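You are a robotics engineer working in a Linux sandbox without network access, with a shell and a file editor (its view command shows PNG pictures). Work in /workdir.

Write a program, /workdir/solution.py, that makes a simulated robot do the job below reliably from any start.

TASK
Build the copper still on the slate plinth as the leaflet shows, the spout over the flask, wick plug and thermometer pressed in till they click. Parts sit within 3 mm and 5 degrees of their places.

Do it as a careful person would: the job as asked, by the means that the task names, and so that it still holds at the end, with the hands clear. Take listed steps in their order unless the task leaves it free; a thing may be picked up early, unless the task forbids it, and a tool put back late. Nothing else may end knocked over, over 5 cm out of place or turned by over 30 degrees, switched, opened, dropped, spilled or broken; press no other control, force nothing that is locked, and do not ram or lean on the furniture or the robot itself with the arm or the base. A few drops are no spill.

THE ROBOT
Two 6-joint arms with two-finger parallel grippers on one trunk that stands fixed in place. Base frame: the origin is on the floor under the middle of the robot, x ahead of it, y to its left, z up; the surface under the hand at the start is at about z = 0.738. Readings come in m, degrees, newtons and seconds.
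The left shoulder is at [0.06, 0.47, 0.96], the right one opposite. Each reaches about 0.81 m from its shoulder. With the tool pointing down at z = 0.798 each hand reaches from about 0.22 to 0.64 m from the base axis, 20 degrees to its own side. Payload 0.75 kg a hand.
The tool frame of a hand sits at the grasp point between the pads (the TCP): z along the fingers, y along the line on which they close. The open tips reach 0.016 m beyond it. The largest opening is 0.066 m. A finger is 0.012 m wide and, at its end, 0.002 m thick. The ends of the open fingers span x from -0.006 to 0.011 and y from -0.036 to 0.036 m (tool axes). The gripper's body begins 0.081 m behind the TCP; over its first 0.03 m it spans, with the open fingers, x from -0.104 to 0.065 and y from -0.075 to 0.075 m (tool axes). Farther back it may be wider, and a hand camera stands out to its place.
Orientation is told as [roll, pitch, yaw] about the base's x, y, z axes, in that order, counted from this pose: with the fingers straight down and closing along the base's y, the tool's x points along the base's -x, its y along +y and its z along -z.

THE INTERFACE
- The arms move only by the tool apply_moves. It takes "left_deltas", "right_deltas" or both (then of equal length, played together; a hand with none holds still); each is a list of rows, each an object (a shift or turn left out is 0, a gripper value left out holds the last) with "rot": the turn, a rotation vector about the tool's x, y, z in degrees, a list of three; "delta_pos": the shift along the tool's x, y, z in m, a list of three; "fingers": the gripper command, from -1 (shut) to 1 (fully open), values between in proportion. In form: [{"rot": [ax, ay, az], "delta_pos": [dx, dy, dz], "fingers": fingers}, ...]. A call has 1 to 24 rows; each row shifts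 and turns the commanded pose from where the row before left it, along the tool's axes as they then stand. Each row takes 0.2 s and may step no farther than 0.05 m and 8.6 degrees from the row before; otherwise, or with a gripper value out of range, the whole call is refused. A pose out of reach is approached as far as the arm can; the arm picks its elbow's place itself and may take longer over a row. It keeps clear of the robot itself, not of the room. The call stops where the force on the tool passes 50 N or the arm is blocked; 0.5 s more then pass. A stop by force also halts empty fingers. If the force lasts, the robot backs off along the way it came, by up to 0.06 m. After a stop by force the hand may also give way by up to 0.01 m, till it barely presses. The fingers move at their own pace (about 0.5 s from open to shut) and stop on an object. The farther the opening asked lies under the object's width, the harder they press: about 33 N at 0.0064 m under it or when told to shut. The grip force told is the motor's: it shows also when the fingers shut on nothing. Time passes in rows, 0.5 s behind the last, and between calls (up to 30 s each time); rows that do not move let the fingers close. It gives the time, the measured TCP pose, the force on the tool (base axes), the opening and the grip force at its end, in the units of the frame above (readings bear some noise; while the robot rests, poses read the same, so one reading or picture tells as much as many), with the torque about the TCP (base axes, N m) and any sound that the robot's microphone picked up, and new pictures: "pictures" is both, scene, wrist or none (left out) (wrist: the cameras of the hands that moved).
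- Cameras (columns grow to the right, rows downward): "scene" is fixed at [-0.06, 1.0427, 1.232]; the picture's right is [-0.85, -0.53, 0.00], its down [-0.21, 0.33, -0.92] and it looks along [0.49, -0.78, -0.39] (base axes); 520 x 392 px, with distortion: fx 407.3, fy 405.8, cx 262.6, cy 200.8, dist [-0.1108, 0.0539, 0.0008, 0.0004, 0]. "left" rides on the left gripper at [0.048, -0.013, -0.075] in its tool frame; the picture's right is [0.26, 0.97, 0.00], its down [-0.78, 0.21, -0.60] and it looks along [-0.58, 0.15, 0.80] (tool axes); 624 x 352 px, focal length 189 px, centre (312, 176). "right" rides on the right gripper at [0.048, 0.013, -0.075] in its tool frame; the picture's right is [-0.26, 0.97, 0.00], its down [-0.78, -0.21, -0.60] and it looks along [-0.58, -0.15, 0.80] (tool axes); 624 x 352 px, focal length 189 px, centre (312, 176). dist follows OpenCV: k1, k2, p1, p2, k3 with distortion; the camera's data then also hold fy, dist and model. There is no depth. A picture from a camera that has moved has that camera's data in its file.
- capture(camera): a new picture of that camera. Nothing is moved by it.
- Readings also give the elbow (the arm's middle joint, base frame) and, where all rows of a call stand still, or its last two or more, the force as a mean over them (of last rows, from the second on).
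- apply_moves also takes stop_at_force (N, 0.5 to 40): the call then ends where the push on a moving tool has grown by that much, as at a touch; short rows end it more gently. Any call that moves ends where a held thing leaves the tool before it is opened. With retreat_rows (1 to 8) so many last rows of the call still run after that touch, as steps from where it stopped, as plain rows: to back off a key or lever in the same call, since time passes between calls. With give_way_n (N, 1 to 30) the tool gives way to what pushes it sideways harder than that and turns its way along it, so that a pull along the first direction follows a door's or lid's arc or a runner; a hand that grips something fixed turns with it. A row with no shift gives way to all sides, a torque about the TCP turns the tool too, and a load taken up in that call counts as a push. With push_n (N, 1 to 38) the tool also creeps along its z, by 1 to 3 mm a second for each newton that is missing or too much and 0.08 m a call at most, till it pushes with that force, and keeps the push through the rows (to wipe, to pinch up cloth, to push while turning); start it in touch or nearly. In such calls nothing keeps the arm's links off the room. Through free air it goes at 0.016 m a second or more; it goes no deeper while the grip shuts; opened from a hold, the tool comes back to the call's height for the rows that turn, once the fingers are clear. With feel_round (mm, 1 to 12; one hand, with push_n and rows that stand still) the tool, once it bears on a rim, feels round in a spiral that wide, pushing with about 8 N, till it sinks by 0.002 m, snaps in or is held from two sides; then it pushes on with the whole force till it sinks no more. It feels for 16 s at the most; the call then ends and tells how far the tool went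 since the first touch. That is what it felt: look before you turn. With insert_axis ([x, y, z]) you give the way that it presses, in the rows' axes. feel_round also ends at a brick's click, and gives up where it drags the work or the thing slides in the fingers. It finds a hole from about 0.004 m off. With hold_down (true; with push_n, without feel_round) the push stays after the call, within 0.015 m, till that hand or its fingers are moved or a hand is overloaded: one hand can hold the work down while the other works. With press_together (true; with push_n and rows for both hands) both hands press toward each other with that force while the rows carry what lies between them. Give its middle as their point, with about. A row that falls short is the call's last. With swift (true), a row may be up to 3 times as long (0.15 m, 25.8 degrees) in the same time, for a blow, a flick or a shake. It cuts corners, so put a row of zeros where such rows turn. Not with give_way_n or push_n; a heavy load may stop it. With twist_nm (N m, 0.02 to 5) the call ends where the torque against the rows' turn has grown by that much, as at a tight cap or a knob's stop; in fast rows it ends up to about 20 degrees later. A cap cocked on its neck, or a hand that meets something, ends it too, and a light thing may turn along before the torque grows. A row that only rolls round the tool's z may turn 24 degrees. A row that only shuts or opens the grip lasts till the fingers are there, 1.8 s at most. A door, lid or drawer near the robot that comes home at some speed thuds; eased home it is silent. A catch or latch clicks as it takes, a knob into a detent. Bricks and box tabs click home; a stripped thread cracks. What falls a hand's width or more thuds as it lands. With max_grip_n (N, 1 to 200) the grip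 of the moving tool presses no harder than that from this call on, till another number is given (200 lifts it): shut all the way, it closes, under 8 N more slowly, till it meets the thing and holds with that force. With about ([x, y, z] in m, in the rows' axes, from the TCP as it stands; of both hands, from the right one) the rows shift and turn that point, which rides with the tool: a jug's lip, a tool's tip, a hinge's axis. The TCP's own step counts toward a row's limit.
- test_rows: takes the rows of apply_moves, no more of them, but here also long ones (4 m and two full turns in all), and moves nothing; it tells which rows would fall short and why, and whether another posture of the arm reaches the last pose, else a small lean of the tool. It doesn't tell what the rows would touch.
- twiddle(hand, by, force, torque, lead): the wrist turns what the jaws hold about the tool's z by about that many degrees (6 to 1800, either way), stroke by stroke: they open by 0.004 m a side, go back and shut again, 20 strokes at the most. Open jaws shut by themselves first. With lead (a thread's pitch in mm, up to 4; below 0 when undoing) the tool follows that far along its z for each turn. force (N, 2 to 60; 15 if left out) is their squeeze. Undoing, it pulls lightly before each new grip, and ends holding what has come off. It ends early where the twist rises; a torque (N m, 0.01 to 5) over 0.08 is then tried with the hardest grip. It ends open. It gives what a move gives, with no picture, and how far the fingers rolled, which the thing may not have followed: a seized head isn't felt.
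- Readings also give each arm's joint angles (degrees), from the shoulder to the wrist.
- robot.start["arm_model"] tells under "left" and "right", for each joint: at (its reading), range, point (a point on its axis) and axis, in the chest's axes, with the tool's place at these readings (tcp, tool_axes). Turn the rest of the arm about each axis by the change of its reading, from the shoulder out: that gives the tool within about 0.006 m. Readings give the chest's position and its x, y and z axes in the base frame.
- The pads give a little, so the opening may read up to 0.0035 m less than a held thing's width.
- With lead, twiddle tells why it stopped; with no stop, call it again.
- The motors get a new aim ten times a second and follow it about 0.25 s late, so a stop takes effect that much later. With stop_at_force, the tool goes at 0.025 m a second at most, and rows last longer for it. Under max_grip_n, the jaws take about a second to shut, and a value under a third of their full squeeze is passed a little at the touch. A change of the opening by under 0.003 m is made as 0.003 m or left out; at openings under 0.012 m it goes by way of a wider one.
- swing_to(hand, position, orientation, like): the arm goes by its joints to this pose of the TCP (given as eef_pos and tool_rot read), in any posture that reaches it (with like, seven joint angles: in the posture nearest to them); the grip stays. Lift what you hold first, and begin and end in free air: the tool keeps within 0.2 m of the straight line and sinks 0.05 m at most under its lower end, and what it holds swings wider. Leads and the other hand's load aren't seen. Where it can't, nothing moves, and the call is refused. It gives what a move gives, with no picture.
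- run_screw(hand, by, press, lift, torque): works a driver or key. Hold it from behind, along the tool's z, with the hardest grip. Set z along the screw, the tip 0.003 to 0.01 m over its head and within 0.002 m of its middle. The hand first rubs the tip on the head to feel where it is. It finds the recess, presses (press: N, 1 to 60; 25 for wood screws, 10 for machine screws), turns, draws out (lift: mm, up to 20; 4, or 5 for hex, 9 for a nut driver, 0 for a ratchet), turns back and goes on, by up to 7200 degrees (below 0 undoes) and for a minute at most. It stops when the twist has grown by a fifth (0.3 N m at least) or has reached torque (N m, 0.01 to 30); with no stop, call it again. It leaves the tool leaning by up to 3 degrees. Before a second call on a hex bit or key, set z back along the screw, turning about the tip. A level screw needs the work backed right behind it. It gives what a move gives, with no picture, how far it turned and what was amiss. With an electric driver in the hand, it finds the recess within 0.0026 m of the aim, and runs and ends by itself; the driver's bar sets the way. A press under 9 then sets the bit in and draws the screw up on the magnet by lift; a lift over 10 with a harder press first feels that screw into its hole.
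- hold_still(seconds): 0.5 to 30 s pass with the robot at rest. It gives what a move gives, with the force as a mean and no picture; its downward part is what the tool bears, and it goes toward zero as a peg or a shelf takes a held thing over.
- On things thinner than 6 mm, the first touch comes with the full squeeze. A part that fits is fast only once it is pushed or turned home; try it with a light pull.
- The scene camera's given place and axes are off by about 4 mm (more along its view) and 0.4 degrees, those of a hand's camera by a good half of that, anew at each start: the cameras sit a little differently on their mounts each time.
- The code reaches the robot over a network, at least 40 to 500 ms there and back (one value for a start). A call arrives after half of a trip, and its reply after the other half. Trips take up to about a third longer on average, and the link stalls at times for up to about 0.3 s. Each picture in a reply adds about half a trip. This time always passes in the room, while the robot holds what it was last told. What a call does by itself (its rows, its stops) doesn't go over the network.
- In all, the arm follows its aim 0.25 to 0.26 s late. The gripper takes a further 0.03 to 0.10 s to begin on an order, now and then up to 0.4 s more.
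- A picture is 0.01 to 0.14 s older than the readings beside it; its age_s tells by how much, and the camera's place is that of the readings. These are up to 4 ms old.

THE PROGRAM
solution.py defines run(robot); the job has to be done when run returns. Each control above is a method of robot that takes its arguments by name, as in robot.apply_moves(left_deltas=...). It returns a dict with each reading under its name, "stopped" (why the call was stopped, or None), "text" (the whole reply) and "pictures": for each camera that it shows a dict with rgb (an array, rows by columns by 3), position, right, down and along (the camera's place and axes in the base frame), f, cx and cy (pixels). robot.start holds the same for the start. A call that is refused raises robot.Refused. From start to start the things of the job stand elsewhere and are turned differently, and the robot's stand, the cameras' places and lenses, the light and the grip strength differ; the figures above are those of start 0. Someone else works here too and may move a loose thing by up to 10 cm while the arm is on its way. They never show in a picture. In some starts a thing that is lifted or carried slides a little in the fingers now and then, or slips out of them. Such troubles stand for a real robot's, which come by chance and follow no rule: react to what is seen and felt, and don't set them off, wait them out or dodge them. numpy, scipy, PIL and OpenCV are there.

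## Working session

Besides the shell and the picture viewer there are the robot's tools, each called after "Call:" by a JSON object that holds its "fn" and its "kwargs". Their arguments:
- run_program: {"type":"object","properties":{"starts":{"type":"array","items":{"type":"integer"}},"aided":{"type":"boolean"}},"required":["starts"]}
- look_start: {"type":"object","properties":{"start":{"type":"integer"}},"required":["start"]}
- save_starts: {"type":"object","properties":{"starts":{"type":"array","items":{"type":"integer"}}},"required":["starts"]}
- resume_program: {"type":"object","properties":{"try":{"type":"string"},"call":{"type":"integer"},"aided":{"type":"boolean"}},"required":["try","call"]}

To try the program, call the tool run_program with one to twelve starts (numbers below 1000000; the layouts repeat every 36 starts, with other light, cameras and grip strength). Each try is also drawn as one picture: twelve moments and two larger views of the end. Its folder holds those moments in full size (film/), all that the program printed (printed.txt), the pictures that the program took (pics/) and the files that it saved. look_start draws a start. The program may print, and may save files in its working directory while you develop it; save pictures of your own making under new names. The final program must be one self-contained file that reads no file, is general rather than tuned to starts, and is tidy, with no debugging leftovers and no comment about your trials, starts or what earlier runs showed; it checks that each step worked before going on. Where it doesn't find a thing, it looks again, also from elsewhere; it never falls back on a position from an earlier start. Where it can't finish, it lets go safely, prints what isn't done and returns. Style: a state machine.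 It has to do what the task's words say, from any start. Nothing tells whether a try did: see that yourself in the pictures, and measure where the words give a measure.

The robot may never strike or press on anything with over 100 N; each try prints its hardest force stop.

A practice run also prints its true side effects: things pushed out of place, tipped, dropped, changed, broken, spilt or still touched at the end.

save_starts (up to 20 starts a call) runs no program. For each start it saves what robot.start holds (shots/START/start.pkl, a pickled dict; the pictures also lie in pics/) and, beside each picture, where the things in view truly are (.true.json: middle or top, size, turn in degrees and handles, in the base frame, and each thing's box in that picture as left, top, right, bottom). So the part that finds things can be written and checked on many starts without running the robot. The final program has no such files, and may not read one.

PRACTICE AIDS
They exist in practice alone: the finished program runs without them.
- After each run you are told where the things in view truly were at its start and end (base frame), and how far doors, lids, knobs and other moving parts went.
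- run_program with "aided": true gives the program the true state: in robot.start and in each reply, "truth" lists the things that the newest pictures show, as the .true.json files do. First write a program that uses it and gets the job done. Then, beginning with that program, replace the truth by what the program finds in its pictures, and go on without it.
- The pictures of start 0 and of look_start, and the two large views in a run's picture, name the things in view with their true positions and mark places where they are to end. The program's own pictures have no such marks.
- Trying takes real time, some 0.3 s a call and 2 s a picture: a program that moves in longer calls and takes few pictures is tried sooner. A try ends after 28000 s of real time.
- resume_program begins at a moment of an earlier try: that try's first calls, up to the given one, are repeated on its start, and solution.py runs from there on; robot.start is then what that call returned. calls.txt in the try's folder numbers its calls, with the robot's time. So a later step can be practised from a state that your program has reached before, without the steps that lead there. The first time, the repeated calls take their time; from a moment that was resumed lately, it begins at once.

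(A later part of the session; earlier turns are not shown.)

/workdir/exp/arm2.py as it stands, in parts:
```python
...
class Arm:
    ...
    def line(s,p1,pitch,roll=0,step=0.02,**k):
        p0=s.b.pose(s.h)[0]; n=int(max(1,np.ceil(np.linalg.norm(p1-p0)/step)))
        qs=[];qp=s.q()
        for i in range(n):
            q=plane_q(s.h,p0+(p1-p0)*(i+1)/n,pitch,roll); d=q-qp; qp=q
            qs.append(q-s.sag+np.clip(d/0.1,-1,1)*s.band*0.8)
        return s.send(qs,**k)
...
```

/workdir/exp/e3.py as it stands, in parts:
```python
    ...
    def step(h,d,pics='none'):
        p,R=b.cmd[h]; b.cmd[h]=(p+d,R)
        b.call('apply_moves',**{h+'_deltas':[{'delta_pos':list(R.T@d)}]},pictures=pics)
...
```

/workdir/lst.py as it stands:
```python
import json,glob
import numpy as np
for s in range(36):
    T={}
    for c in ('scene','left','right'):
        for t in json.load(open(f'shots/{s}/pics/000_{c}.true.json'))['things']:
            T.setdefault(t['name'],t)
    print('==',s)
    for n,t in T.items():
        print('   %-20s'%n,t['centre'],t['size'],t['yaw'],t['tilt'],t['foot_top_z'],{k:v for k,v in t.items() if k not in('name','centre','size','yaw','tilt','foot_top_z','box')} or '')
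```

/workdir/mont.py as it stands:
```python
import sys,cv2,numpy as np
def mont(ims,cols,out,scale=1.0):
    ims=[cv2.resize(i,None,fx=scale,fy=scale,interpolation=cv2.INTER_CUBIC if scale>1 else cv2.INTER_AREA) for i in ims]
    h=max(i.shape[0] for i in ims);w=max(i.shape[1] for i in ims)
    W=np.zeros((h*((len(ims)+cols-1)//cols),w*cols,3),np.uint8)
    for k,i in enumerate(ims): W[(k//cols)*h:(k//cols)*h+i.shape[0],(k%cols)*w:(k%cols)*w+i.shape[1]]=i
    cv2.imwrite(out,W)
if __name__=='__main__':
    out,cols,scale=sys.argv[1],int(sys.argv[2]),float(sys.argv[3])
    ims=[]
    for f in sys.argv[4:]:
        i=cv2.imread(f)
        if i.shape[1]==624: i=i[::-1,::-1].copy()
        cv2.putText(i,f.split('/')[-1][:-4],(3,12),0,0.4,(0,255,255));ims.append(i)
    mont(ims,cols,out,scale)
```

Call:
{"fn": "run_program", "kwargs": {"starts": [30], "aided": true}}

```text
start 30: the program ran to its end; ended at 524 s after 369 calls; force stops 0; side effects: none; picture: runs/010_start30/film.png
truly, at the start (base frame, m): slate plinth middle [0.489, -0.05, 0.75], turned -95.0 degrees; brass burner middle [0.59, 0.327, 0.751], turned 154.0 degrees; black stove ring middle [0.481, 0.172, 0.766], turned 177.0 degrees; copper boiler middle [0.593, 0.18, 0.777], turned -30.0 degrees; brass sieve middle [0.365, -0.062, 0.754], turned 3.0 degrees; copper column middle [0.489, 0.26, 0.762], turned 51.0 degrees; onion dome middle [0.382, 0.352, 0.769], turned -137.0 degrees; wooden pillar middle [0.354, -0.311, 0.778], turned 152.0 degrees; copper cooler middle [0.38, -0.458, 0.778], turned -10.0 degrees; cooling coil middle [0.382, 0.024, 0.784], turned -6.0 degrees; receiving flask middle [0.752, -0.253, 0.768], turned -158.0 degrees; swan neck pipe middle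 [0.539, -0.342, 0.79], turned -93.0 degrees; wick plug middle [0.608, -0.091, 0.746], turned 17.0 degrees; round thermometer middle [0.679, -0.361, 0.75], turned 79.0 degrees
truly, at the end (base frame, m): slate plinth middle [0.489, -0.05, 0.75], turned -95.0 degrees; brass burner middle [0.656, 0.329, 0.751], turned 157.0 degrees; black stove ring middle [0.501, 0.189, 0.766], turned 176.0 degrees; copper boiler middle [0.605, 0.173, 0.777], turned -41.0 degrees; brass sieve middle [0.34, -0.037, 0.754], turned 6.0 degrees; copper column middle [0.508, 0.27, 0.762], turned 36.0 degrees; onion dome middle [0.339, 0.347, 0.769], turned 171.0 degrees; wooden pillar middle [0.355, -0.314, 0.778], turned 151.0 degrees; copper cooler middle [0.402, -0.474, 0.778], turned -3.0 degrees; cooling coil middle [0.383, 0.025, 0.784], turned -10.0 degrees; receiving flask middle [0.752, -0.248, 0.768], turned -161.0 degrees; swan neck pipe middle [0.504, -0.349, 0.764], turned -97.0 degrees; wick plug middle [0.608, -0.091, 0.746], turned 17.0 degrees; round thermometer middle [0.681, -0.353, 0.751], turned 80.0 degrees; black hand wheel middle [0.418, 0.481, 0.753], turned -93.0 degrees; knurled spindle middle [0.502, 0.47, 0.787], turned -93.0 degrees
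1.    0.07  1.11]
  settle 3 [ 2.67 -1.46  2.17] [-0.08 -0.09 -0.2   0.39 -0.42 -0.23]
GRASP copper column 108 0.003 33.6
VIEW copper column 111
VIEW copper column 112
  settle 3 [-0.33  0.24 -1.03] [ 0.06  0.11  0.04 -0.28 -0.04  0.32]
  settle 3 [ 1.45 -0.43  0.27] [ 0.02  0.12 -0.18 -0.   -0.14  0.27]
  settle 3 [ 0.75 -1.13  1.37] [-0.07 -0.1   0.06 -0.   -0.46  0.2 ]
GRASP onion dome 139 0.0 24.1
VIEW onion dome 142
VIEW onion dome 143
  settle 1 [ 0.45 -0.03 -0.33] [ 0.02  0.04  0.14 -0.01 -0.49  0.29]
  settle 3 [-0.69  0.33 -2.37] [ 0.02  0.2   0.05 -0.25 -0.04  0.4 ]
  settle 3 [3.31 1.33 1.03] [ 0.01 -0.06 -0.07  1.42  0.03 -0.44]
GRASP brass sieve 167 0.0 25.8
VIEW brass sieve 170
VIEW brass sieve 171
  settle 3 [-0.49  1.13 -2.17] [ 0.01  0.06  0.29  0.02 -0.14  0.49]
  settle 3 [ 1.11 -0.59 -0.36] [-0.03  0.41 -0.85 -0.31  0.65  0.93]
  settle 3 [1.21 6.71 4.74] [ 0.47  0.16 -0.92  0.01  0.07  0.5 ]
GRASP receiving flask 200 0.019 33.2
VIEW receiving flask 203
VIEW receiving flask 204
  settle 3 [-2.19 -0.49 -1.26] [-0.04 -0.06 -0.21  0.48  1.37 -0.26]
  settle 3 [2.02 4.96 3.27] [ 0.69 -0.07 -0.61 -0.5   0.08  0.73]
  settle 3 [0.92 6.36 2.27] [ 0.89  0.2  -0.73 -0.6   0.13  1.4 ]
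GRASP wooden pillar 231 0.0494 33.0
VIEW wooden pillar 234
VIEW wooden pillar 235
  settle 1 [0.42 0.36 0.17] [-0.15 -0.03  0.1   0.78 -0.36 -0.96]
  settle 3 [4.56 2.54 7.97] [-0.1   0.14 -1.73 -0.5   1.09  0.31]
  settle 3 [ 0.76 -4.46 -8.33] [-0.18  0.53  0.54 -0.48 -0.27 -0.12]
GRASP cooling coil 259 0.0152 32.6
VIEW cooling coil 262
VIEW cooling coil 263
  settle 3 [0.86 3.84 5.27] [ 0.2  -0.03 -0.84 -0.27  0.17  0.46]
  settle 3 [-1.16  0.54 -0.73] [ 0.25  0.02  0.12 -0.58  0.06  0.83]
  settle 3 [0.44 7.34 0.87] [ 1.44  0.01 -0.19 -0.3   0.09  0.6 ]
GRASP copper cooler 290 0.0027 32.9
VIEW copper cooler 293
VIEW copper cooler 294
  settle 3 [-0.46  3.24 -0.23] [ 0.73 -0.02  0.14 -0.54 -0.21  0.69]
  settle 3 [-1.59  3.43 -2.55] [0.32 0.21 0.   0.05 0.11 0.34]
  settle 3 [2.41 2.53 3.85] [ 0.06  0.22 -1.27  0.65  1.08 -0.1 ]
GRASP round thermometer 321 0.0304 33.0
VIEW round thermometer 324
VIEW round thermometer 325
  settle 3 [ -7.89  -0.67 -12.85] [0.02 0.92 0.15 0.22 1.36 0.22]
  settle 3 [ 0.16 -0.24 -0.93] [-0.03  0.18 -0.17 -0.01  0.18  0.02]
  settle 3 [2.06 4.26 4.17] [ 0.35 -0.07 -0.73  0.    0.4  -0.01]
GRASP swan neck pipe 352 0.0 25.9
VIEW swan neck pipe 355
VIEW swan neck pipe 356
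  settle 3 [3.06 1.96 2.67] [ 0.1   0.15 -0.75 -0.07  0.2  -0.1 ]
```

```bash
cd /workdir; grep GRASP runs/010_start30/printed.txt; cat > show.py <<'E'
import pickle,cv2,numpy as np,sys
from mont import mont
def show(log,idx,cols=4,scale=1.0,crop=None,out='v/m.png',gamma=1.0):
    L=pickle.load(open(log,'rb')); ims=[]
    for i in idx:
        for c,p in L[i][2].get('pictures',{}).items():
            im=p['rgb'][::-1,::-1,::-1]
            if crop: im=im[crop[1]:crop[3],crop[0]:crop[2]]
            im=(255*(im/255.)**gamma).astype(np.uint8).copy(); cv2.putText(im,str(i),(3,12),0,0.4,(0,255,255)); ims.append(im)
    mont(ims,cols,out,scale)
E
python3 -c "
from show import *
import re
g=[int(l.split()[-3]) for l in open('runs/010_start30/printed.txt') if l.startswith('GRASP')]
show('runs/010_start30/log.pkl',[i-2 for i in g],4,1.2,(130,60,500,352))"
```

```text
GRASP black stove ring 18 0.0027 33.3
GRASP brass burner 49 0.0407 32.8
GRASP copper boiler 77 0.0517 32.9
GRASP copper column 108 0.003 33.6
GRASP onion dome 139 0.0 24.1
GRASP brass sieve 167 0.0 25.8
GRASP receiving flask 200 0.019 33.2
GRASP wooden pillar 231 0.0494 33.0
GRASP cooling coil 259 0.0152 32.6
GRASP copper cooler 290 0.0027 32.9
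GRASP round thermometer 321 0.0304 33.0
GRASP swan neck pipe 352 0.0 25.9
```

View /workdir/v/m.png

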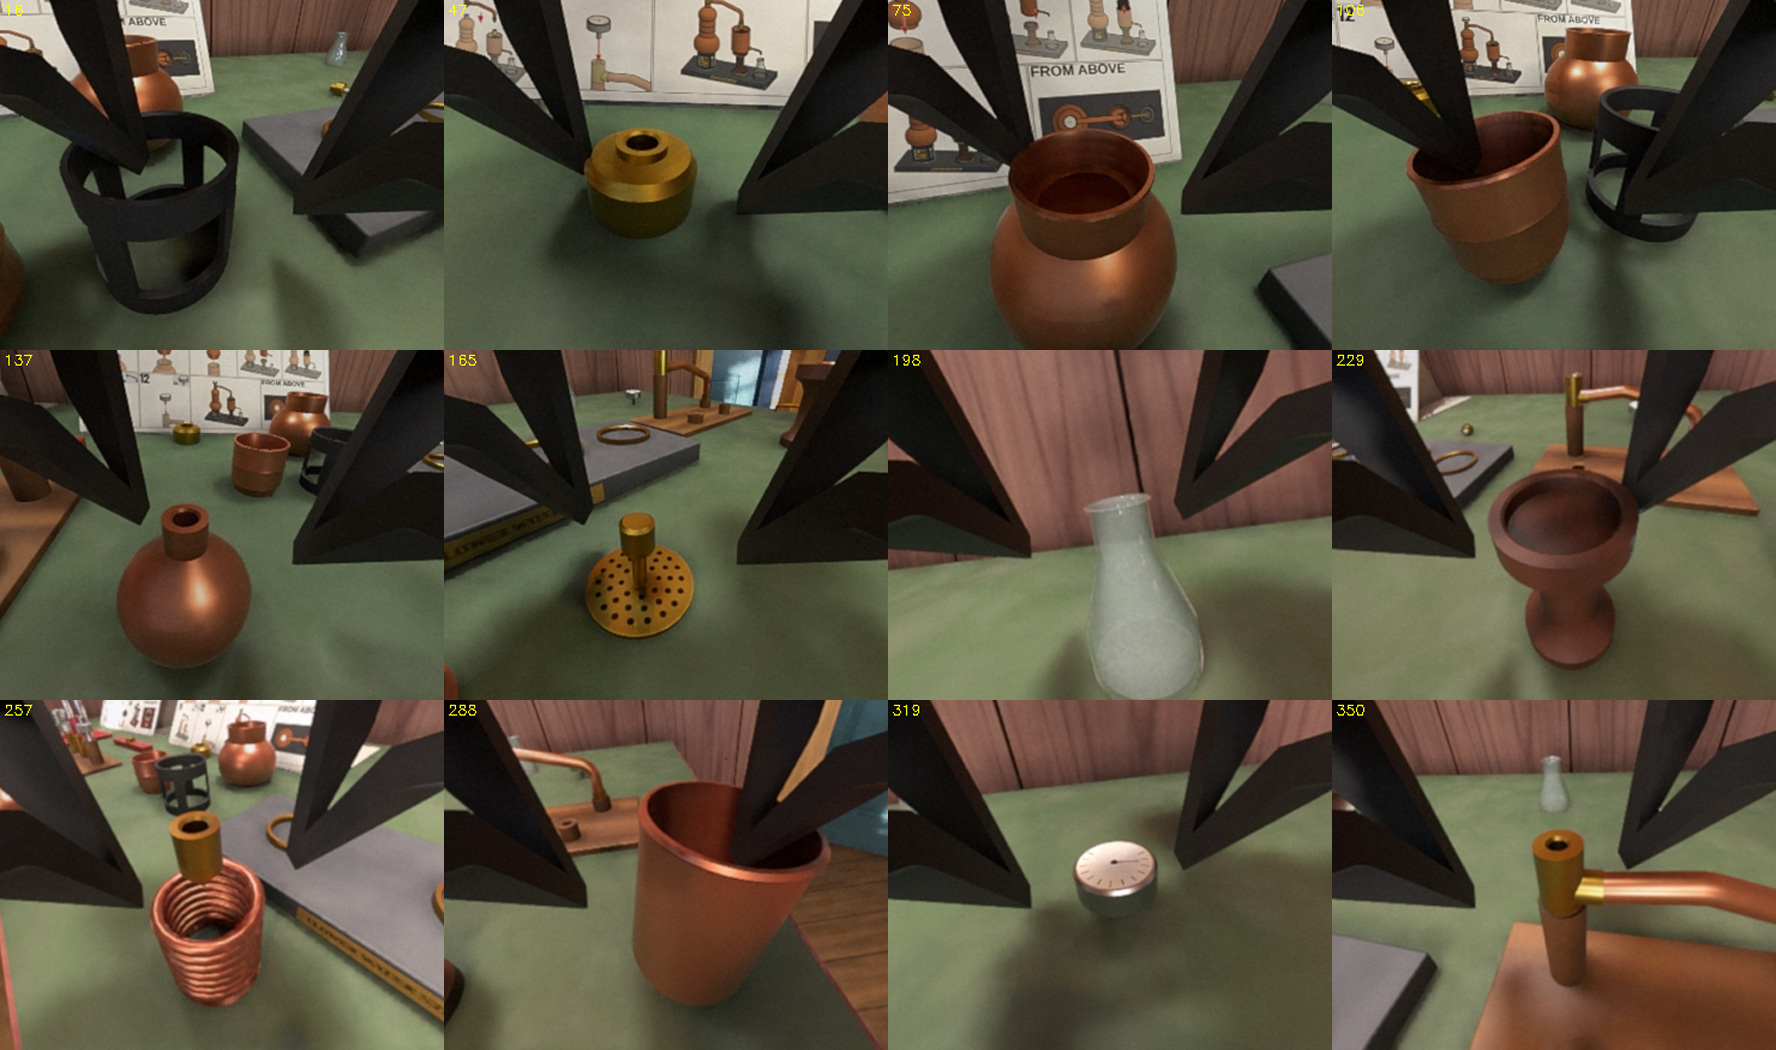

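```bash
cd /workdir; python3 -c "
from show import *
show('runs/010_start30/log.pkl',[22,53,81,112,204,235,263,294,325,324,262,111],4,1.4,(140,60,480,352),gamma=0.75)"
```

```text
(no output)
```

View /workdir/v/m.png

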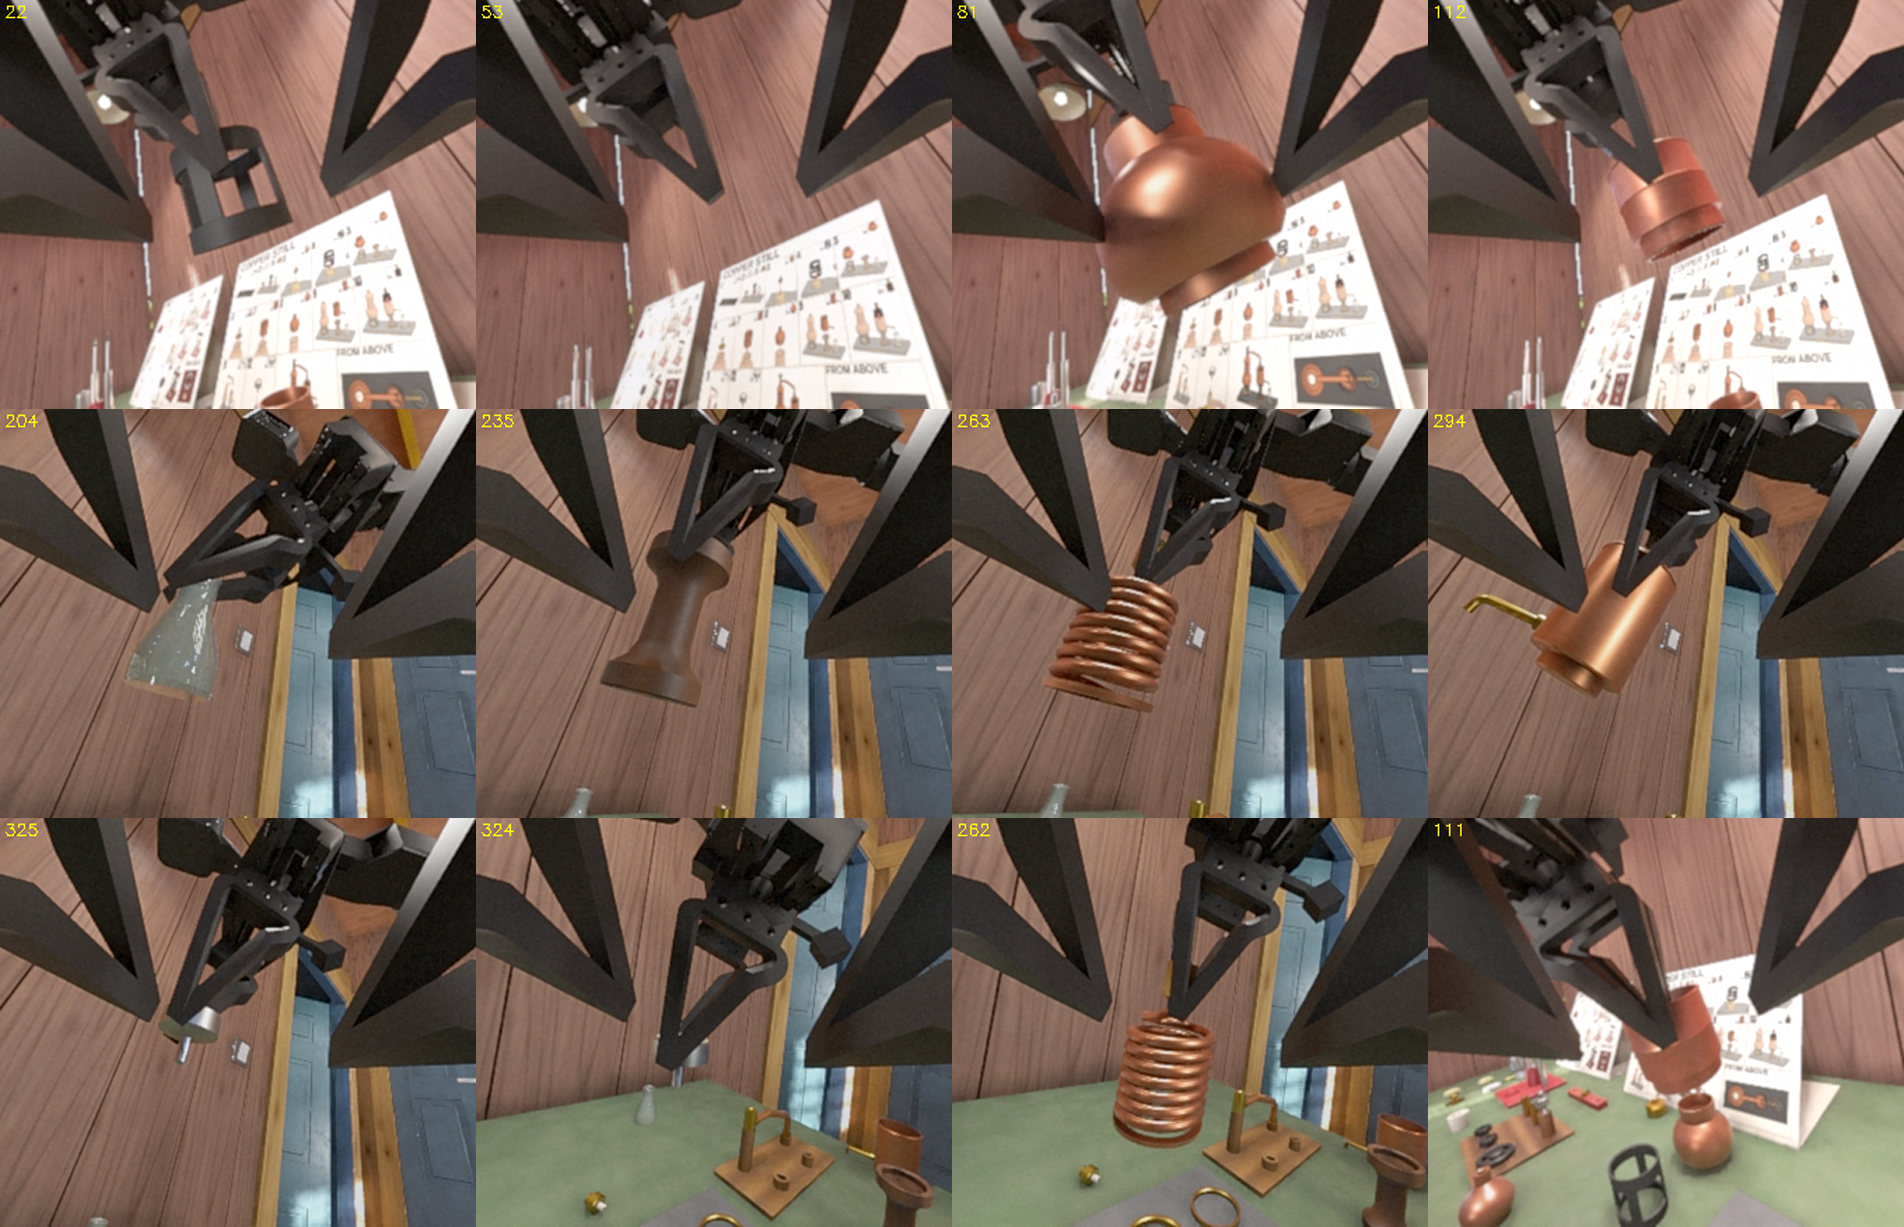

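```bash
cd /workdir; mkdir -p src
cat > src/a_geom.py <<'E'
import math
from dataclasses import dataclass, field

import cv2
import numpy as np
from scipy.interpolate import CubicSpline
from scipy.spatial.transform import Rotation

MM = 1e-3
UP = np.array([0.0, 0.0, 1.0])


# ---------------------------------------------------------------- poses (4 x 4 matrices)

def unit(v):
    v = np.asarray(v, float)
    return v / np.maximum(np.linalg.norm(v, axis=-1, keepdims=True), 1e-12)


def wrap(degrees):
    return (degrees + 180.0) % 360.0 - 180.0


def pose(position=(0, 0, 0), rotation=None):
    T = np.eye(4)
    T[:3, 3] = position
    if rotation is not None:
        T[:3, :3] = rotation
    return T


def rot(axis, degrees):
    """Turn about the x, y or z axis (0, 1, 2); degrees may be an array."""
    a = np.radians(degrees)
    i, j = (axis + 1) % 3, (axis + 2) % 3
    R = np.zeros(np.shape(a) + (3, 3))
    R[..., axis, axis] = 1.0
    R[..., i, i] = R[..., j, j] = np.cos(a)
    R[..., j, i] = np.sin(a)
    R[..., i, j] = -np.sin(a)
    return R


def turn(rotvec):
    return cv2.Rodrigues(np.asarray(rotvec, float))[0]


def rotvec(R):
    return Rotation.from_matrix(R[:3, :3]).as_rotvec()


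def turn_between(a, b):
    """The least turn that takes direction a to direction b."""
    axis = np.cross(a, b)
    angle = math.atan2(np.linalg.norm(axis), np.dot(a, b))
    if np.linalg.norm(axis) < 1e-9:
        axis = np.cross(a, [0.6, 0.8, 0.0])
    return turn(unit(axis) * angle)


def angle_between(a, b):
    return math.degrees(math.atan2(np.linalg.norm(np.cross(a, b)), np.dot(a, b)))


def heading(v):
    return math.degrees(math.atan2(v[1], v[0]))


def inv(T):
    return pose(-T[:3, :3].T @ T[:3, 3], T[:3, :3].T)


def apply(T, points):
    return np.asarray(points) @ T[:3, :3].T + T[:3, 3]


def shifted(T, offset):
    return pose(T[:3, 3] + offset, T[:3, :3])


def nudged(T, step, pivot):
    """T shifted by step[:3] and turned by the rotation vector step[3:] about pivot."""
    R = turn(step[3:])
    return pose(pivot + step[:3] + R @ (T[:3, 3] - pivot), R @ T[:3, :3])
E
cat > src/b_solids.py <<'E'


# ---------------------------------------------------------------- solids

def curve(*points, pieces=4):
    """A smooth run of profile points through the given ones."""
    points = np.array(points, float)
    s = np.r_[0, np.cumsum(np.linalg.norm(np.diff(points, axis=0), axis=1))]
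    return CubicSpline(s, points)(np.linspace(0, s[-1], pieces * (len(points) - 1) + 1)).tolist()


class Lathe:
    """A solid of revolution. The profile (radius, height in mm) runs up its outside."""

    def __init__(self, stuff, profile, frame=None, rims=True, limbs=True):
        self.stuff, self.frame = stuff, np.eye(4) if frame is None else frame
        p = np.array(profile, float) * MM
        self.start, self.run = p[:-1], np.diff(p, axis=0)
        normal = unit(self.run[:, ::-1] * [1, -1])
        closed = np.allclose(p[0], p[-1])
        before = np.vstack([normal[-1 if closed else 0], normal])
        after = np.vstack([normal, normal[0 if closed else -1]])
        sharp = (before * after).sum(1) < math.cos(math.radians(28))
        mean = unit(before + after)
        points, normals = [], []
        for i, run in enumerate(self.run):
            count = max(1, int(np.linalg.norm(run) / (0.7 * MM)))
            s = (np.arange(count)[:, None] + 0.5) / count
            a, b = (normal[i] if sharp[k] else mean[k] for k in (i, i + 1))
            if np.linalg.norm(run) > 6 * MM:
                a = b = normal[i]
            points.append(p[i] + s * run)
            normals.append(unit(a + s * (b - a)))
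        self.skin, self.skin_normal = np.vstack(points), np.vstack(normals)
        self.limbs = limbs
        creases = [np.zeros((0, 9))]
        for i in np.flatnonzero(sharp[:len(p) - closed]) if rims else ():
            a = np.linspace(0, 2 * np.pi, max(24, int(p[i, 0] * 4.5 / MM)), endpoint=False)
            c, s, o = np.cos(a), np.sin(a), np.ones_like(a)
            creases.append(np.c_[p[i, 0] * c, p[i, 0] * s, p[i, 1] * o, -s, c, 0 * o,
                                 mean[i, 0] * c, mean[i, 0] * s, mean[i, 1] * o])
        self.creases = np.vstack(creases)

    def limb(self, eye):
        """Points where the smooth surface turns away from the eye, with their normals."""
        (r, z), (nr, nz) = self.skin.T, self.skin_normal.T
        with np.errstate(all="ignore"):
            c = (r - nz * (eye[2] - z) / nr) / math.hypot(eye[0], eye[1])
        k = np.flatnonzero((np.abs(c) < 1) & (nr > 0) & self.limbs)
        a = math.atan2(eye[1], eye[0]) + np.r_[np.arccos(c[k]), -np.arccos(c[k])]
        k = np.r_[k, k]
        return (np.c_[r[k] * np.cos(a), r[k] * np.sin(a), z[k]],
                np.c_[nr[k] * np.cos(a), nr[k] * np.sin(a), nz[k]])

    def hit(self, eye, rays):
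        """How far along each ray the solid is met (inf where it is missed)."""
        dz = np.where(np.abs(rays[:, 2:]) < 1e-5, 1e-5, rays[:, 2:])
        t0, t1 = (self.start[:, 1] - eye[2]) / dz, self.run[:, 1] / dz
        dd, od = (rays[:, :2] ** 2).sum(1, keepdims=True), rays[:, :2] @ eye[:2, None]
        r0, dr = self.start[:, 0], self.run[:, 0]
        a = dd * t1 * t1 - dr * dr
        b = t1 * (dd * t0 + od) - r0 * dr
        c = t0 * (dd * t0 + 2 * od) + eye[:2] @ eye[:2] - r0 * r0
        best = np.full(len(rays), np.inf)
        with np.errstate(all="ignore"):
            root = np.sqrt(b * b - a * c)
            for s in ((-b - root) / a, (-b + root) / a):
                t = t0 + s * t1
                best = np.minimum(best, np.where((s >= 0) & (s <= 1) & (t > 0), t, np.inf).min(1))
        return best

    def cloud(self, spacing):
        """Points spread over the surface, with their normals."""
        out = []
        stride = max(1, int(spacing / (0.7 * MM)))
        for (r, z), (nr, nz) in zip(self.skin[::stride], self.skin_normal[::stride]):
            a = np.linspace(0, 2 * np.pi, max(4, int(2 * np.pi * r / spacing)), endpoint=False) + z * 500
            out.append(np.c_[r * np.cos(a), r * np.sin(a), z + 0 * a, nr * np.cos(a), nr * np.sin(a), nz + 0 * a])
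        return np.vstack(out)


class Block:
    """A box between two corners (mm)."""

    def __init__(self, stuff, low, high, frame=None, edges=(0, 1, 2)):
        self.stuff, self.frame = stuff, np.eye(4) if frame is None else frame
        self.low, self.high = np.array(low, float) * MM, np.array(high, float) * MM
        creases = [np.zeros((0, 9))]
        for k in edges:
            i, j = (k + 1) % 3, (k + 2) % 3
            count = max(2, int((self.high[k] - self.low[k]) / (1.5 * MM)))
            for si in (-1, 1):
                for sj in (-1, 1):
                    e = np.zeros((count, 9))
                    e[:, k] = np.linspace(self.low[k], self.high[k], count + 2)[1:-1]
                    e[:, i] = (self.high if si > 0 else self.low)[i]
                    e[:, j] = (self.high if sj > 0 else self.low)[j]
                    e[:, 3 + k], e[:, 6 + i], e[:, 6 + j] = 1, si * 0.707, sj * 0.707
                    creases.append(e)
        self.creases = np.vstack(creases)

    def limb(self, eye):
        return np.zeros((0, 3)), np.zeros((0, 3))

    def hit(self, eye, rays):
        with np.errstate(all="ignore"):
            a, b = (self.low - eye) / rays, (self.high - eye) / rays
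        near, far = np.minimum(a, b).max(1), np.maximum(a, b).min(1)
        return np.where((near <= far) & (near > 0), near, np.inf)

    def cloud(self, spacing):
        out = []
        for k in range(3):
            for side, sign in ((self.low, -1), (self.high, 1)):
                axes = [np.linspace(a, b, max(1, int((b - a) / spacing)) + 2)[1:-1]
                        for a, b in zip(self.low, self.high)]
                axes[k] = side[k:k + 1]
                p = np.stack(np.meshgrid(*axes), -1).reshape(-1, 3)
                out.append(np.c_[p, np.tile(sign * np.eye(3)[k], (len(p), 1))])
        return np.vstack(out)


def rod(stuff, radius, a, b, rims=False):
    """A cylinder between two points (mm)."""
    a, b = np.array(a, float), np.array(b, float)
    length = np.linalg.norm(b - a)
    return Lathe(stuff, [(0, 0), (radius, 0), (radius, length), (0, length)],
                 pose(a * MM, turn_between(UP, b - a)), rims)


class Shape:
    """A rigid thing made of several solids, with its foot at z = 0."""

    def __init__(self, *solids):
        self.solids = solids
        clouds = [s.cloud(3 * MM) for s in solids]
        self.points = np.vstack([apply(s.frame, c[:, :3]) for s, c in zip(solids, clouds)])
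        self.normals = np.vstack([c[:, 3:] @ s.frame[:3, :3].T for s, c in zip(solids, clouds)])
        self.stuff = np.concatenate([np.full(len(c), s.stuff) for s, c in zip(solids, clouds)])
        self.low, self.high = self.points.min(0), self.points.max(0)
        self.middle = (self.low + self.high) / 2
        self.radius = np.linalg.norm(self.points - self.middle, axis=1).max() + 3 * MM
        self.back = [inv(s.frame) for s in solids]
        self.creases = np.vstack([np.hstack([apply(s.frame, s.creases[:, :3]),
                                             s.creases[:, 3:6] @ s.frame[:3, :3].T,
                                             s.creases[:, 6:] @ s.frame[:3, :3].T]) for s in solids])

    def outline(self, eye):
        """Edge points, normals of the planes through eye and edge, and outward directions."""
        p, tangent, out = self.creases[:, :3], self.creases[:, 3:6], self.creases[:, 6:]
        across = unit(np.cross(tangent, p - eye))
        across *= np.where((across * out).sum(1, keepdims=True) < 0, -1, 1)
        rows = [np.hstack([p, across, out])]
        for solid, back in zip(self.solids, self.back):
            p, n = solid.limb(apply(back, eye))
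            n = n @ back[:3, :3]
            rows.append(np.hstack([apply(solid.frame, p), n, n]))
        rows = np.vstack(rows)
        return rows[:, :3], rows[:, 3:6], rows[:, 6:]

    def hit(self, eye, rays):
        """How far along each unit ray the thing is met (inf where it is missed)."""
        to = self.middle - eye
        near = np.flatnonzero(to @ to - (rays @ to) ** 2 < self.radius ** 2)
        depth = np.full(len(rays), np.inf)
        if len(near):
            depth[near] = np.min([s.hit(apply(back, eye), rays[near] @ back[:3, :3].T)
                                  for s, back in zip(self.solids, self.back)], axis=0)
        return depth
E
cat > shp.py <<'E'
# parametric shapes for measuring
COPPER,BRASS,IRON,WOOD,SLATE,GLASS,WHITE,STEEL,BOARD=range(9)
def ring(x,r,t,z0,z1): return Lathe(BRASS,[(r,z0),(r+t,z0),(r+t,z1-.6),(r+t-.6,z1),(r+.6,z1),(r,z1-.6),(r,z0)][:2]+[(r+t,z1),(r,z1),(r,z0)],pose((x*MM,0,0)))
PAR={}
def par(name,**d):
    def deco(f): PAR[name]=(f,d); return f
    return deco
@par('plinth',zt=22,zb=4,x1=-85,x2=35,x3=103,r1=22,r2=25,r3=22,t=4)
def _(zt,zb,x1,x2,x3,r1,r2,r3,t): return Shape(Block(SLATE,(-150,-60,zb),(150,60,zt)),ring(x1,r1,t,zt,27),ring(x2,r2,t,zt,27),ring(x3,r3,t,zt,27))
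@par('burner',z1=17,r2=17,z2=22,rn=9,rh=5,r0=21)
def _(z1,r2,z2,rn,rh,r0): return Shape(Lathe(BRASS,[(0,0),(r0,0),(21,z1),(r2,z2),(rn,z2),(rn,28),(rh,28),(rh,16),(0,16)]))
@par('stove',ri=27,z1=8,z2=46,w=5,r0=30,ri0=27)
def _(ri,z1,z2,w,r0,ri0): return Shape(Lathe(IRON,[(ri0,0),(r0,0),(r0,z1),(ri0,z1),(ri0,0)]),Lathe(IRON,[(ri,z2),(30,z2),(30,58),(ri,58),(ri,z2)]),*[Block(IRON,(ri,-w,z1),(29.7,w,z2),pose(rotation=rot(2,a)),edges=(2,)) for a in (45,135,225,315)])
@par('boiler',rs=25.5,zs=8,rb=32,r1=39,z2=34,r3=38,zn=64,rn=26,ri=23.5,zl=67,rl=19)
def _(rs,zs,rb,r1,z2,r3,zn,rn,ri,zl,rl): return Shape(Lathe(COPPER,[(0,0),(rs,0),(rs,zs)]+curve((rb,zs),(r1,19),(42,z2),(r3,50),(rn,zn),pieces=3)+[(rn,80),(ri,80),(ri,zl),(rl,zl),(rl,10),(0,10)]))
@par('column',rs=22.5,zs=8,ri=23.5,rl=19.5,zl=12)
def _(rs,zs,ri,rl,zl): return Shape(Lathe(COPPER,[(rl,0),(rs,0),(rs,zs),(26,zs),(26,50),(ri,50),(ri,zl),(rl,zl),(rl,0)]))
@par('dome',rs=22.5,zs=8,rb=26,z2=21,r3=24,r4=15,zn=52,rn=8,rh=4.5)
def _(rs,zs,rb,z2,r3,r4,zn,rn,rh): return Shape(Lathe(COPPER,[(0,0),(rs,0),(rs,zs)]+curve((rb,zs),(30,z2),(r3,36),(r4,45),(rn,zn),pieces=3)+[(rn,64),(rh,64),(rh,50),(0,50)]))
@par('sieve',z1=2,rs=3,zk=23,rk=6)
def _(z1,rs,zk,rk): return Shape(Lathe(BRASS,[(0,0),(22.5,0),(22.5,z1),(rs,z1),(rs,zk),(rk,zk),(rk,35),(0,35)]))
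@par('pillar',rf=23,zf=8,rw=12,z1=22,z2=58,zt=70,ri=20,zi=73,r1=15,r2=16)
def _(rf,zf,rw,z1,z2,zt,ri,zi,r1,r2): return Shape(Lathe(WOOD,[(0,0),(rf,0),(rf,zf),(r1,z1),(rw,40),(r2,z2),(26,zt),(26,82),(ri,82),(ri,zi),(0,zi)]))
@par('cooler',rs=19,zs=8,ro=29,ri=27,zi=12,zl=79,za=18,zb=16,xb=68,zc=6,xc=72,rp=3)
def _(rs,zs,ro,ri,zi,zl,za,zb,xb,zc,xc,rp): return Shape(Lathe(COPPER,[(0,0),(rs,0),(rs,zs),(ro,zs),(ro,zl),(30.5,zl+1.5),(30.5,83),(ri,83),(ri,zi),(0,zi)]),rod(BRASS,rp,(ro,0,za),(xb,0,zb)),rod(BRASS,rp,(xb,0,zb),(xc,0,zc)))
@par('coil',ro=25,zt=66,zk=76,rk=8,rh=4.5,rb=26,ri=19)
def _(ro,zt,zk,rk,rh,rb,ri): return Shape(Lathe(COPPER,[(ri,0),(rb,0),(rb,3),(ro,3.1),(ro,zt),(ri,zt),(ri,0)]),Lathe(BRASS,[(0,zk),(rk,zk),(rk,94),(rh,94),(rh,80),(0,80)]))
@par('flask',z1=8,r2=16,rn=10,zn=46,rt=10.5,r0=20.5)
def _(z1,r2,rn,zn,rt,r0): return Shape(Lathe(GLASS,[(0,0),(r0,0),(21,z1),(r2,26),(rn,zn),(rt,62),(0,62)]))
@par('thermometer',rs=3.5,zs=14)
def _(rs,zs): return Shape(Lathe(STEEL,[(0,0),(rs,0),(rs,zs),(16,zs),(16,27),(0,27)]))
@par('wick',rs=5,z1=8,z2=18,rw=3)
def _(rs,z1,z2,rw): return Shape(Lathe(BRASS,[(0,0),(rs,0),(rs,z1),(9.5,z1),(9.5,z2),(0,z2)]),Lathe(WHITE,[(0,z2),(rw,z2),(rw,26),(0,26)]))
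NAME={'slate plinth':'plinth','brass burner':'burner','black stove ring':'stove','copper boiler':'boiler','brass sieve':'sieve','copper column':'column','onion dome':'dome','wooden pillar':'pillar','copper cooler':'cooler','cooling coil':'coil','receiving flask':'flask','swan neck pipe':'pipe','wick plug':'wick','round thermometer':'thermometer','pipe holder':'holder','leaflet':'leaflet'}
E
python3 -c "
from show import *
show('runs/005_start4/log.pkl',[15,21,6,18,31,34],3,1.9,(200,10,540,300),gamma=0.75,out='v/m.png')"
```

```text
(no output)
```

View /workdir/v/m.png

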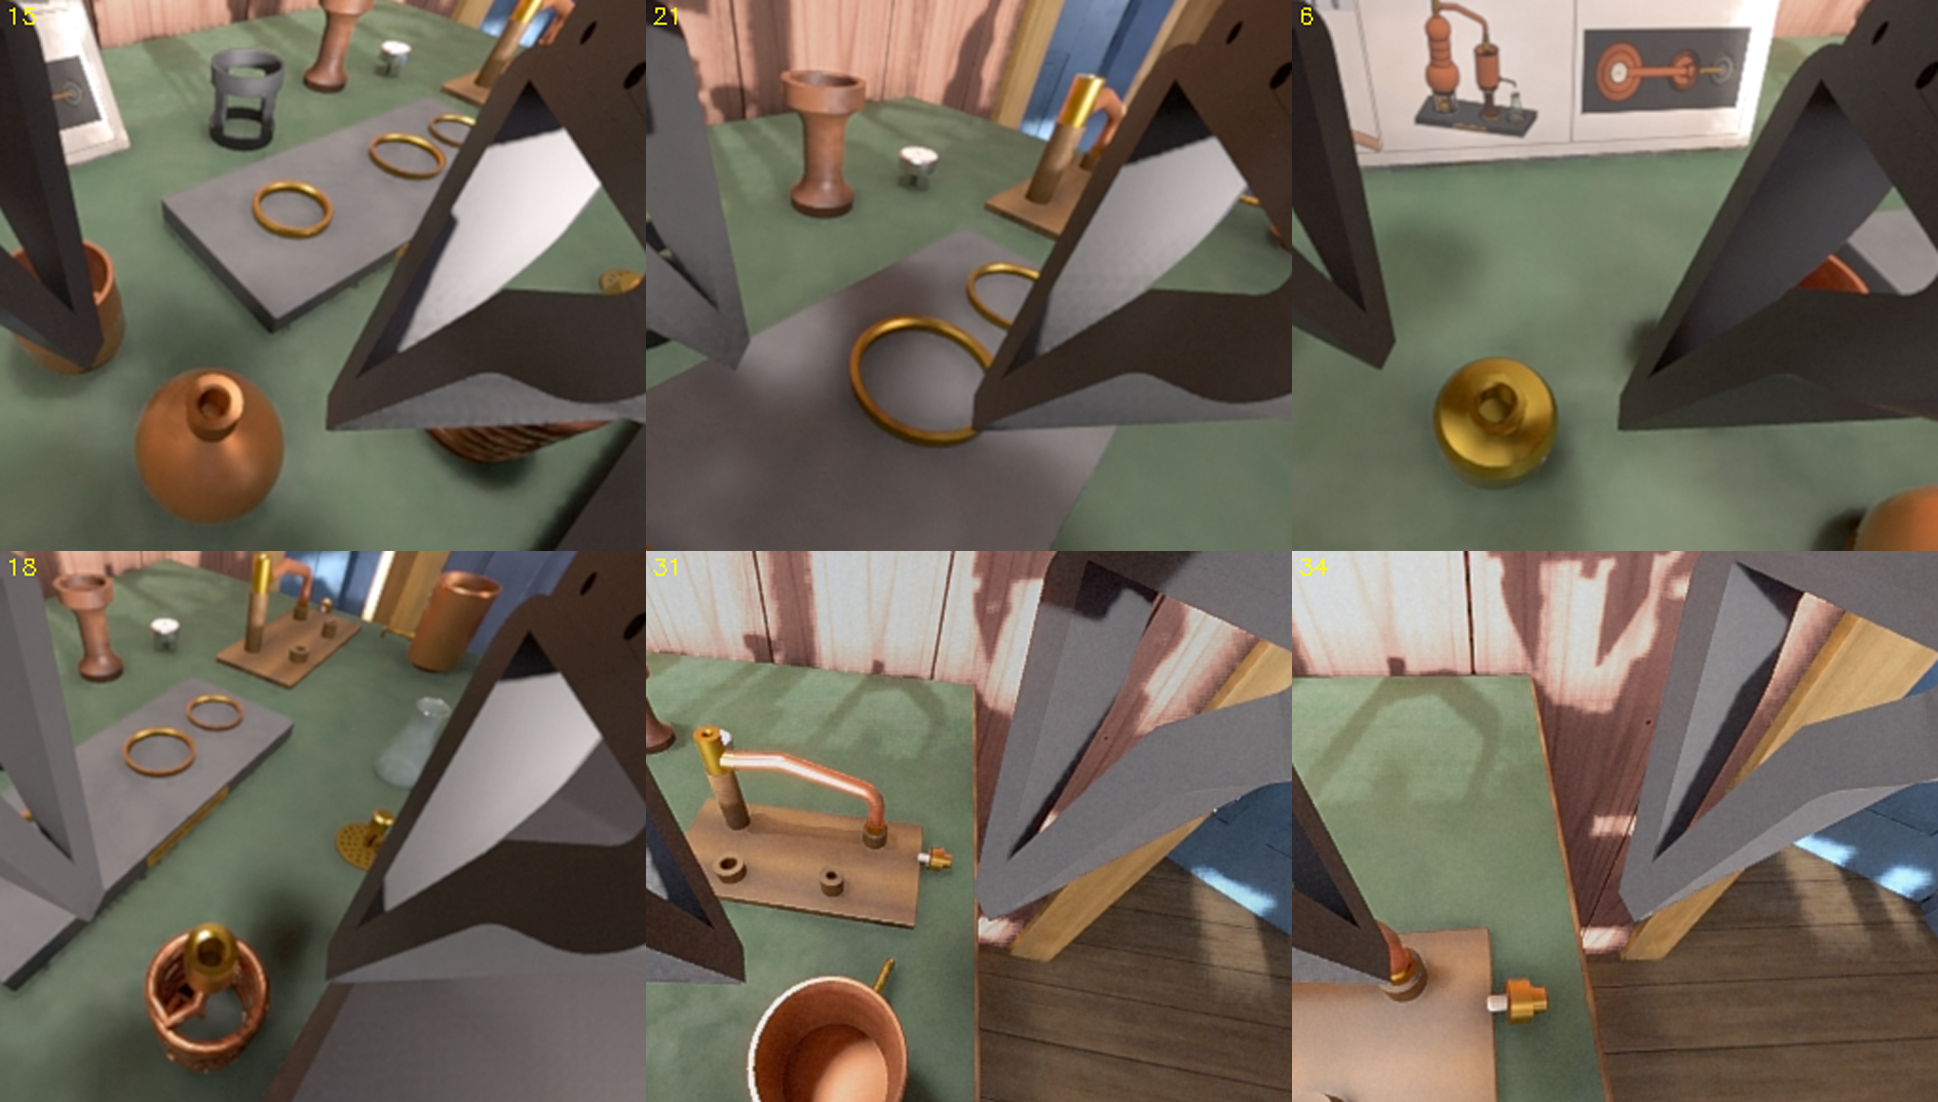

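```bash
cd /workdir; python3 - <<'E'
import pickle,cv2,numpy as np
from mont import mont
L=pickle.load(open('runs/007_start7/log.pkl','rb'))
ims=[]
for i in (109,117):
    im=L[i][2]['pictures']['right']['rgb'][100:,:,::-1].copy(); im=(255*(im/255.)**0.6).astype(np.uint8)
    im=cv2.resize(im,None,fx=2.8,fy=2.8,interpolation=cv2.INTER_CUBIC)
    for u in range(0,624,50): cv2.line(im,(int(u*2.8),0),(int(u*2.8),8),(0,0,255)); cv2.putText(im,str(u),(int(u*2.8),20),0,.4,(0,0,255))
    ims.append(im)
mont(ims,1,'v/m.png',1.0)
E
```

```text
(no output)
```

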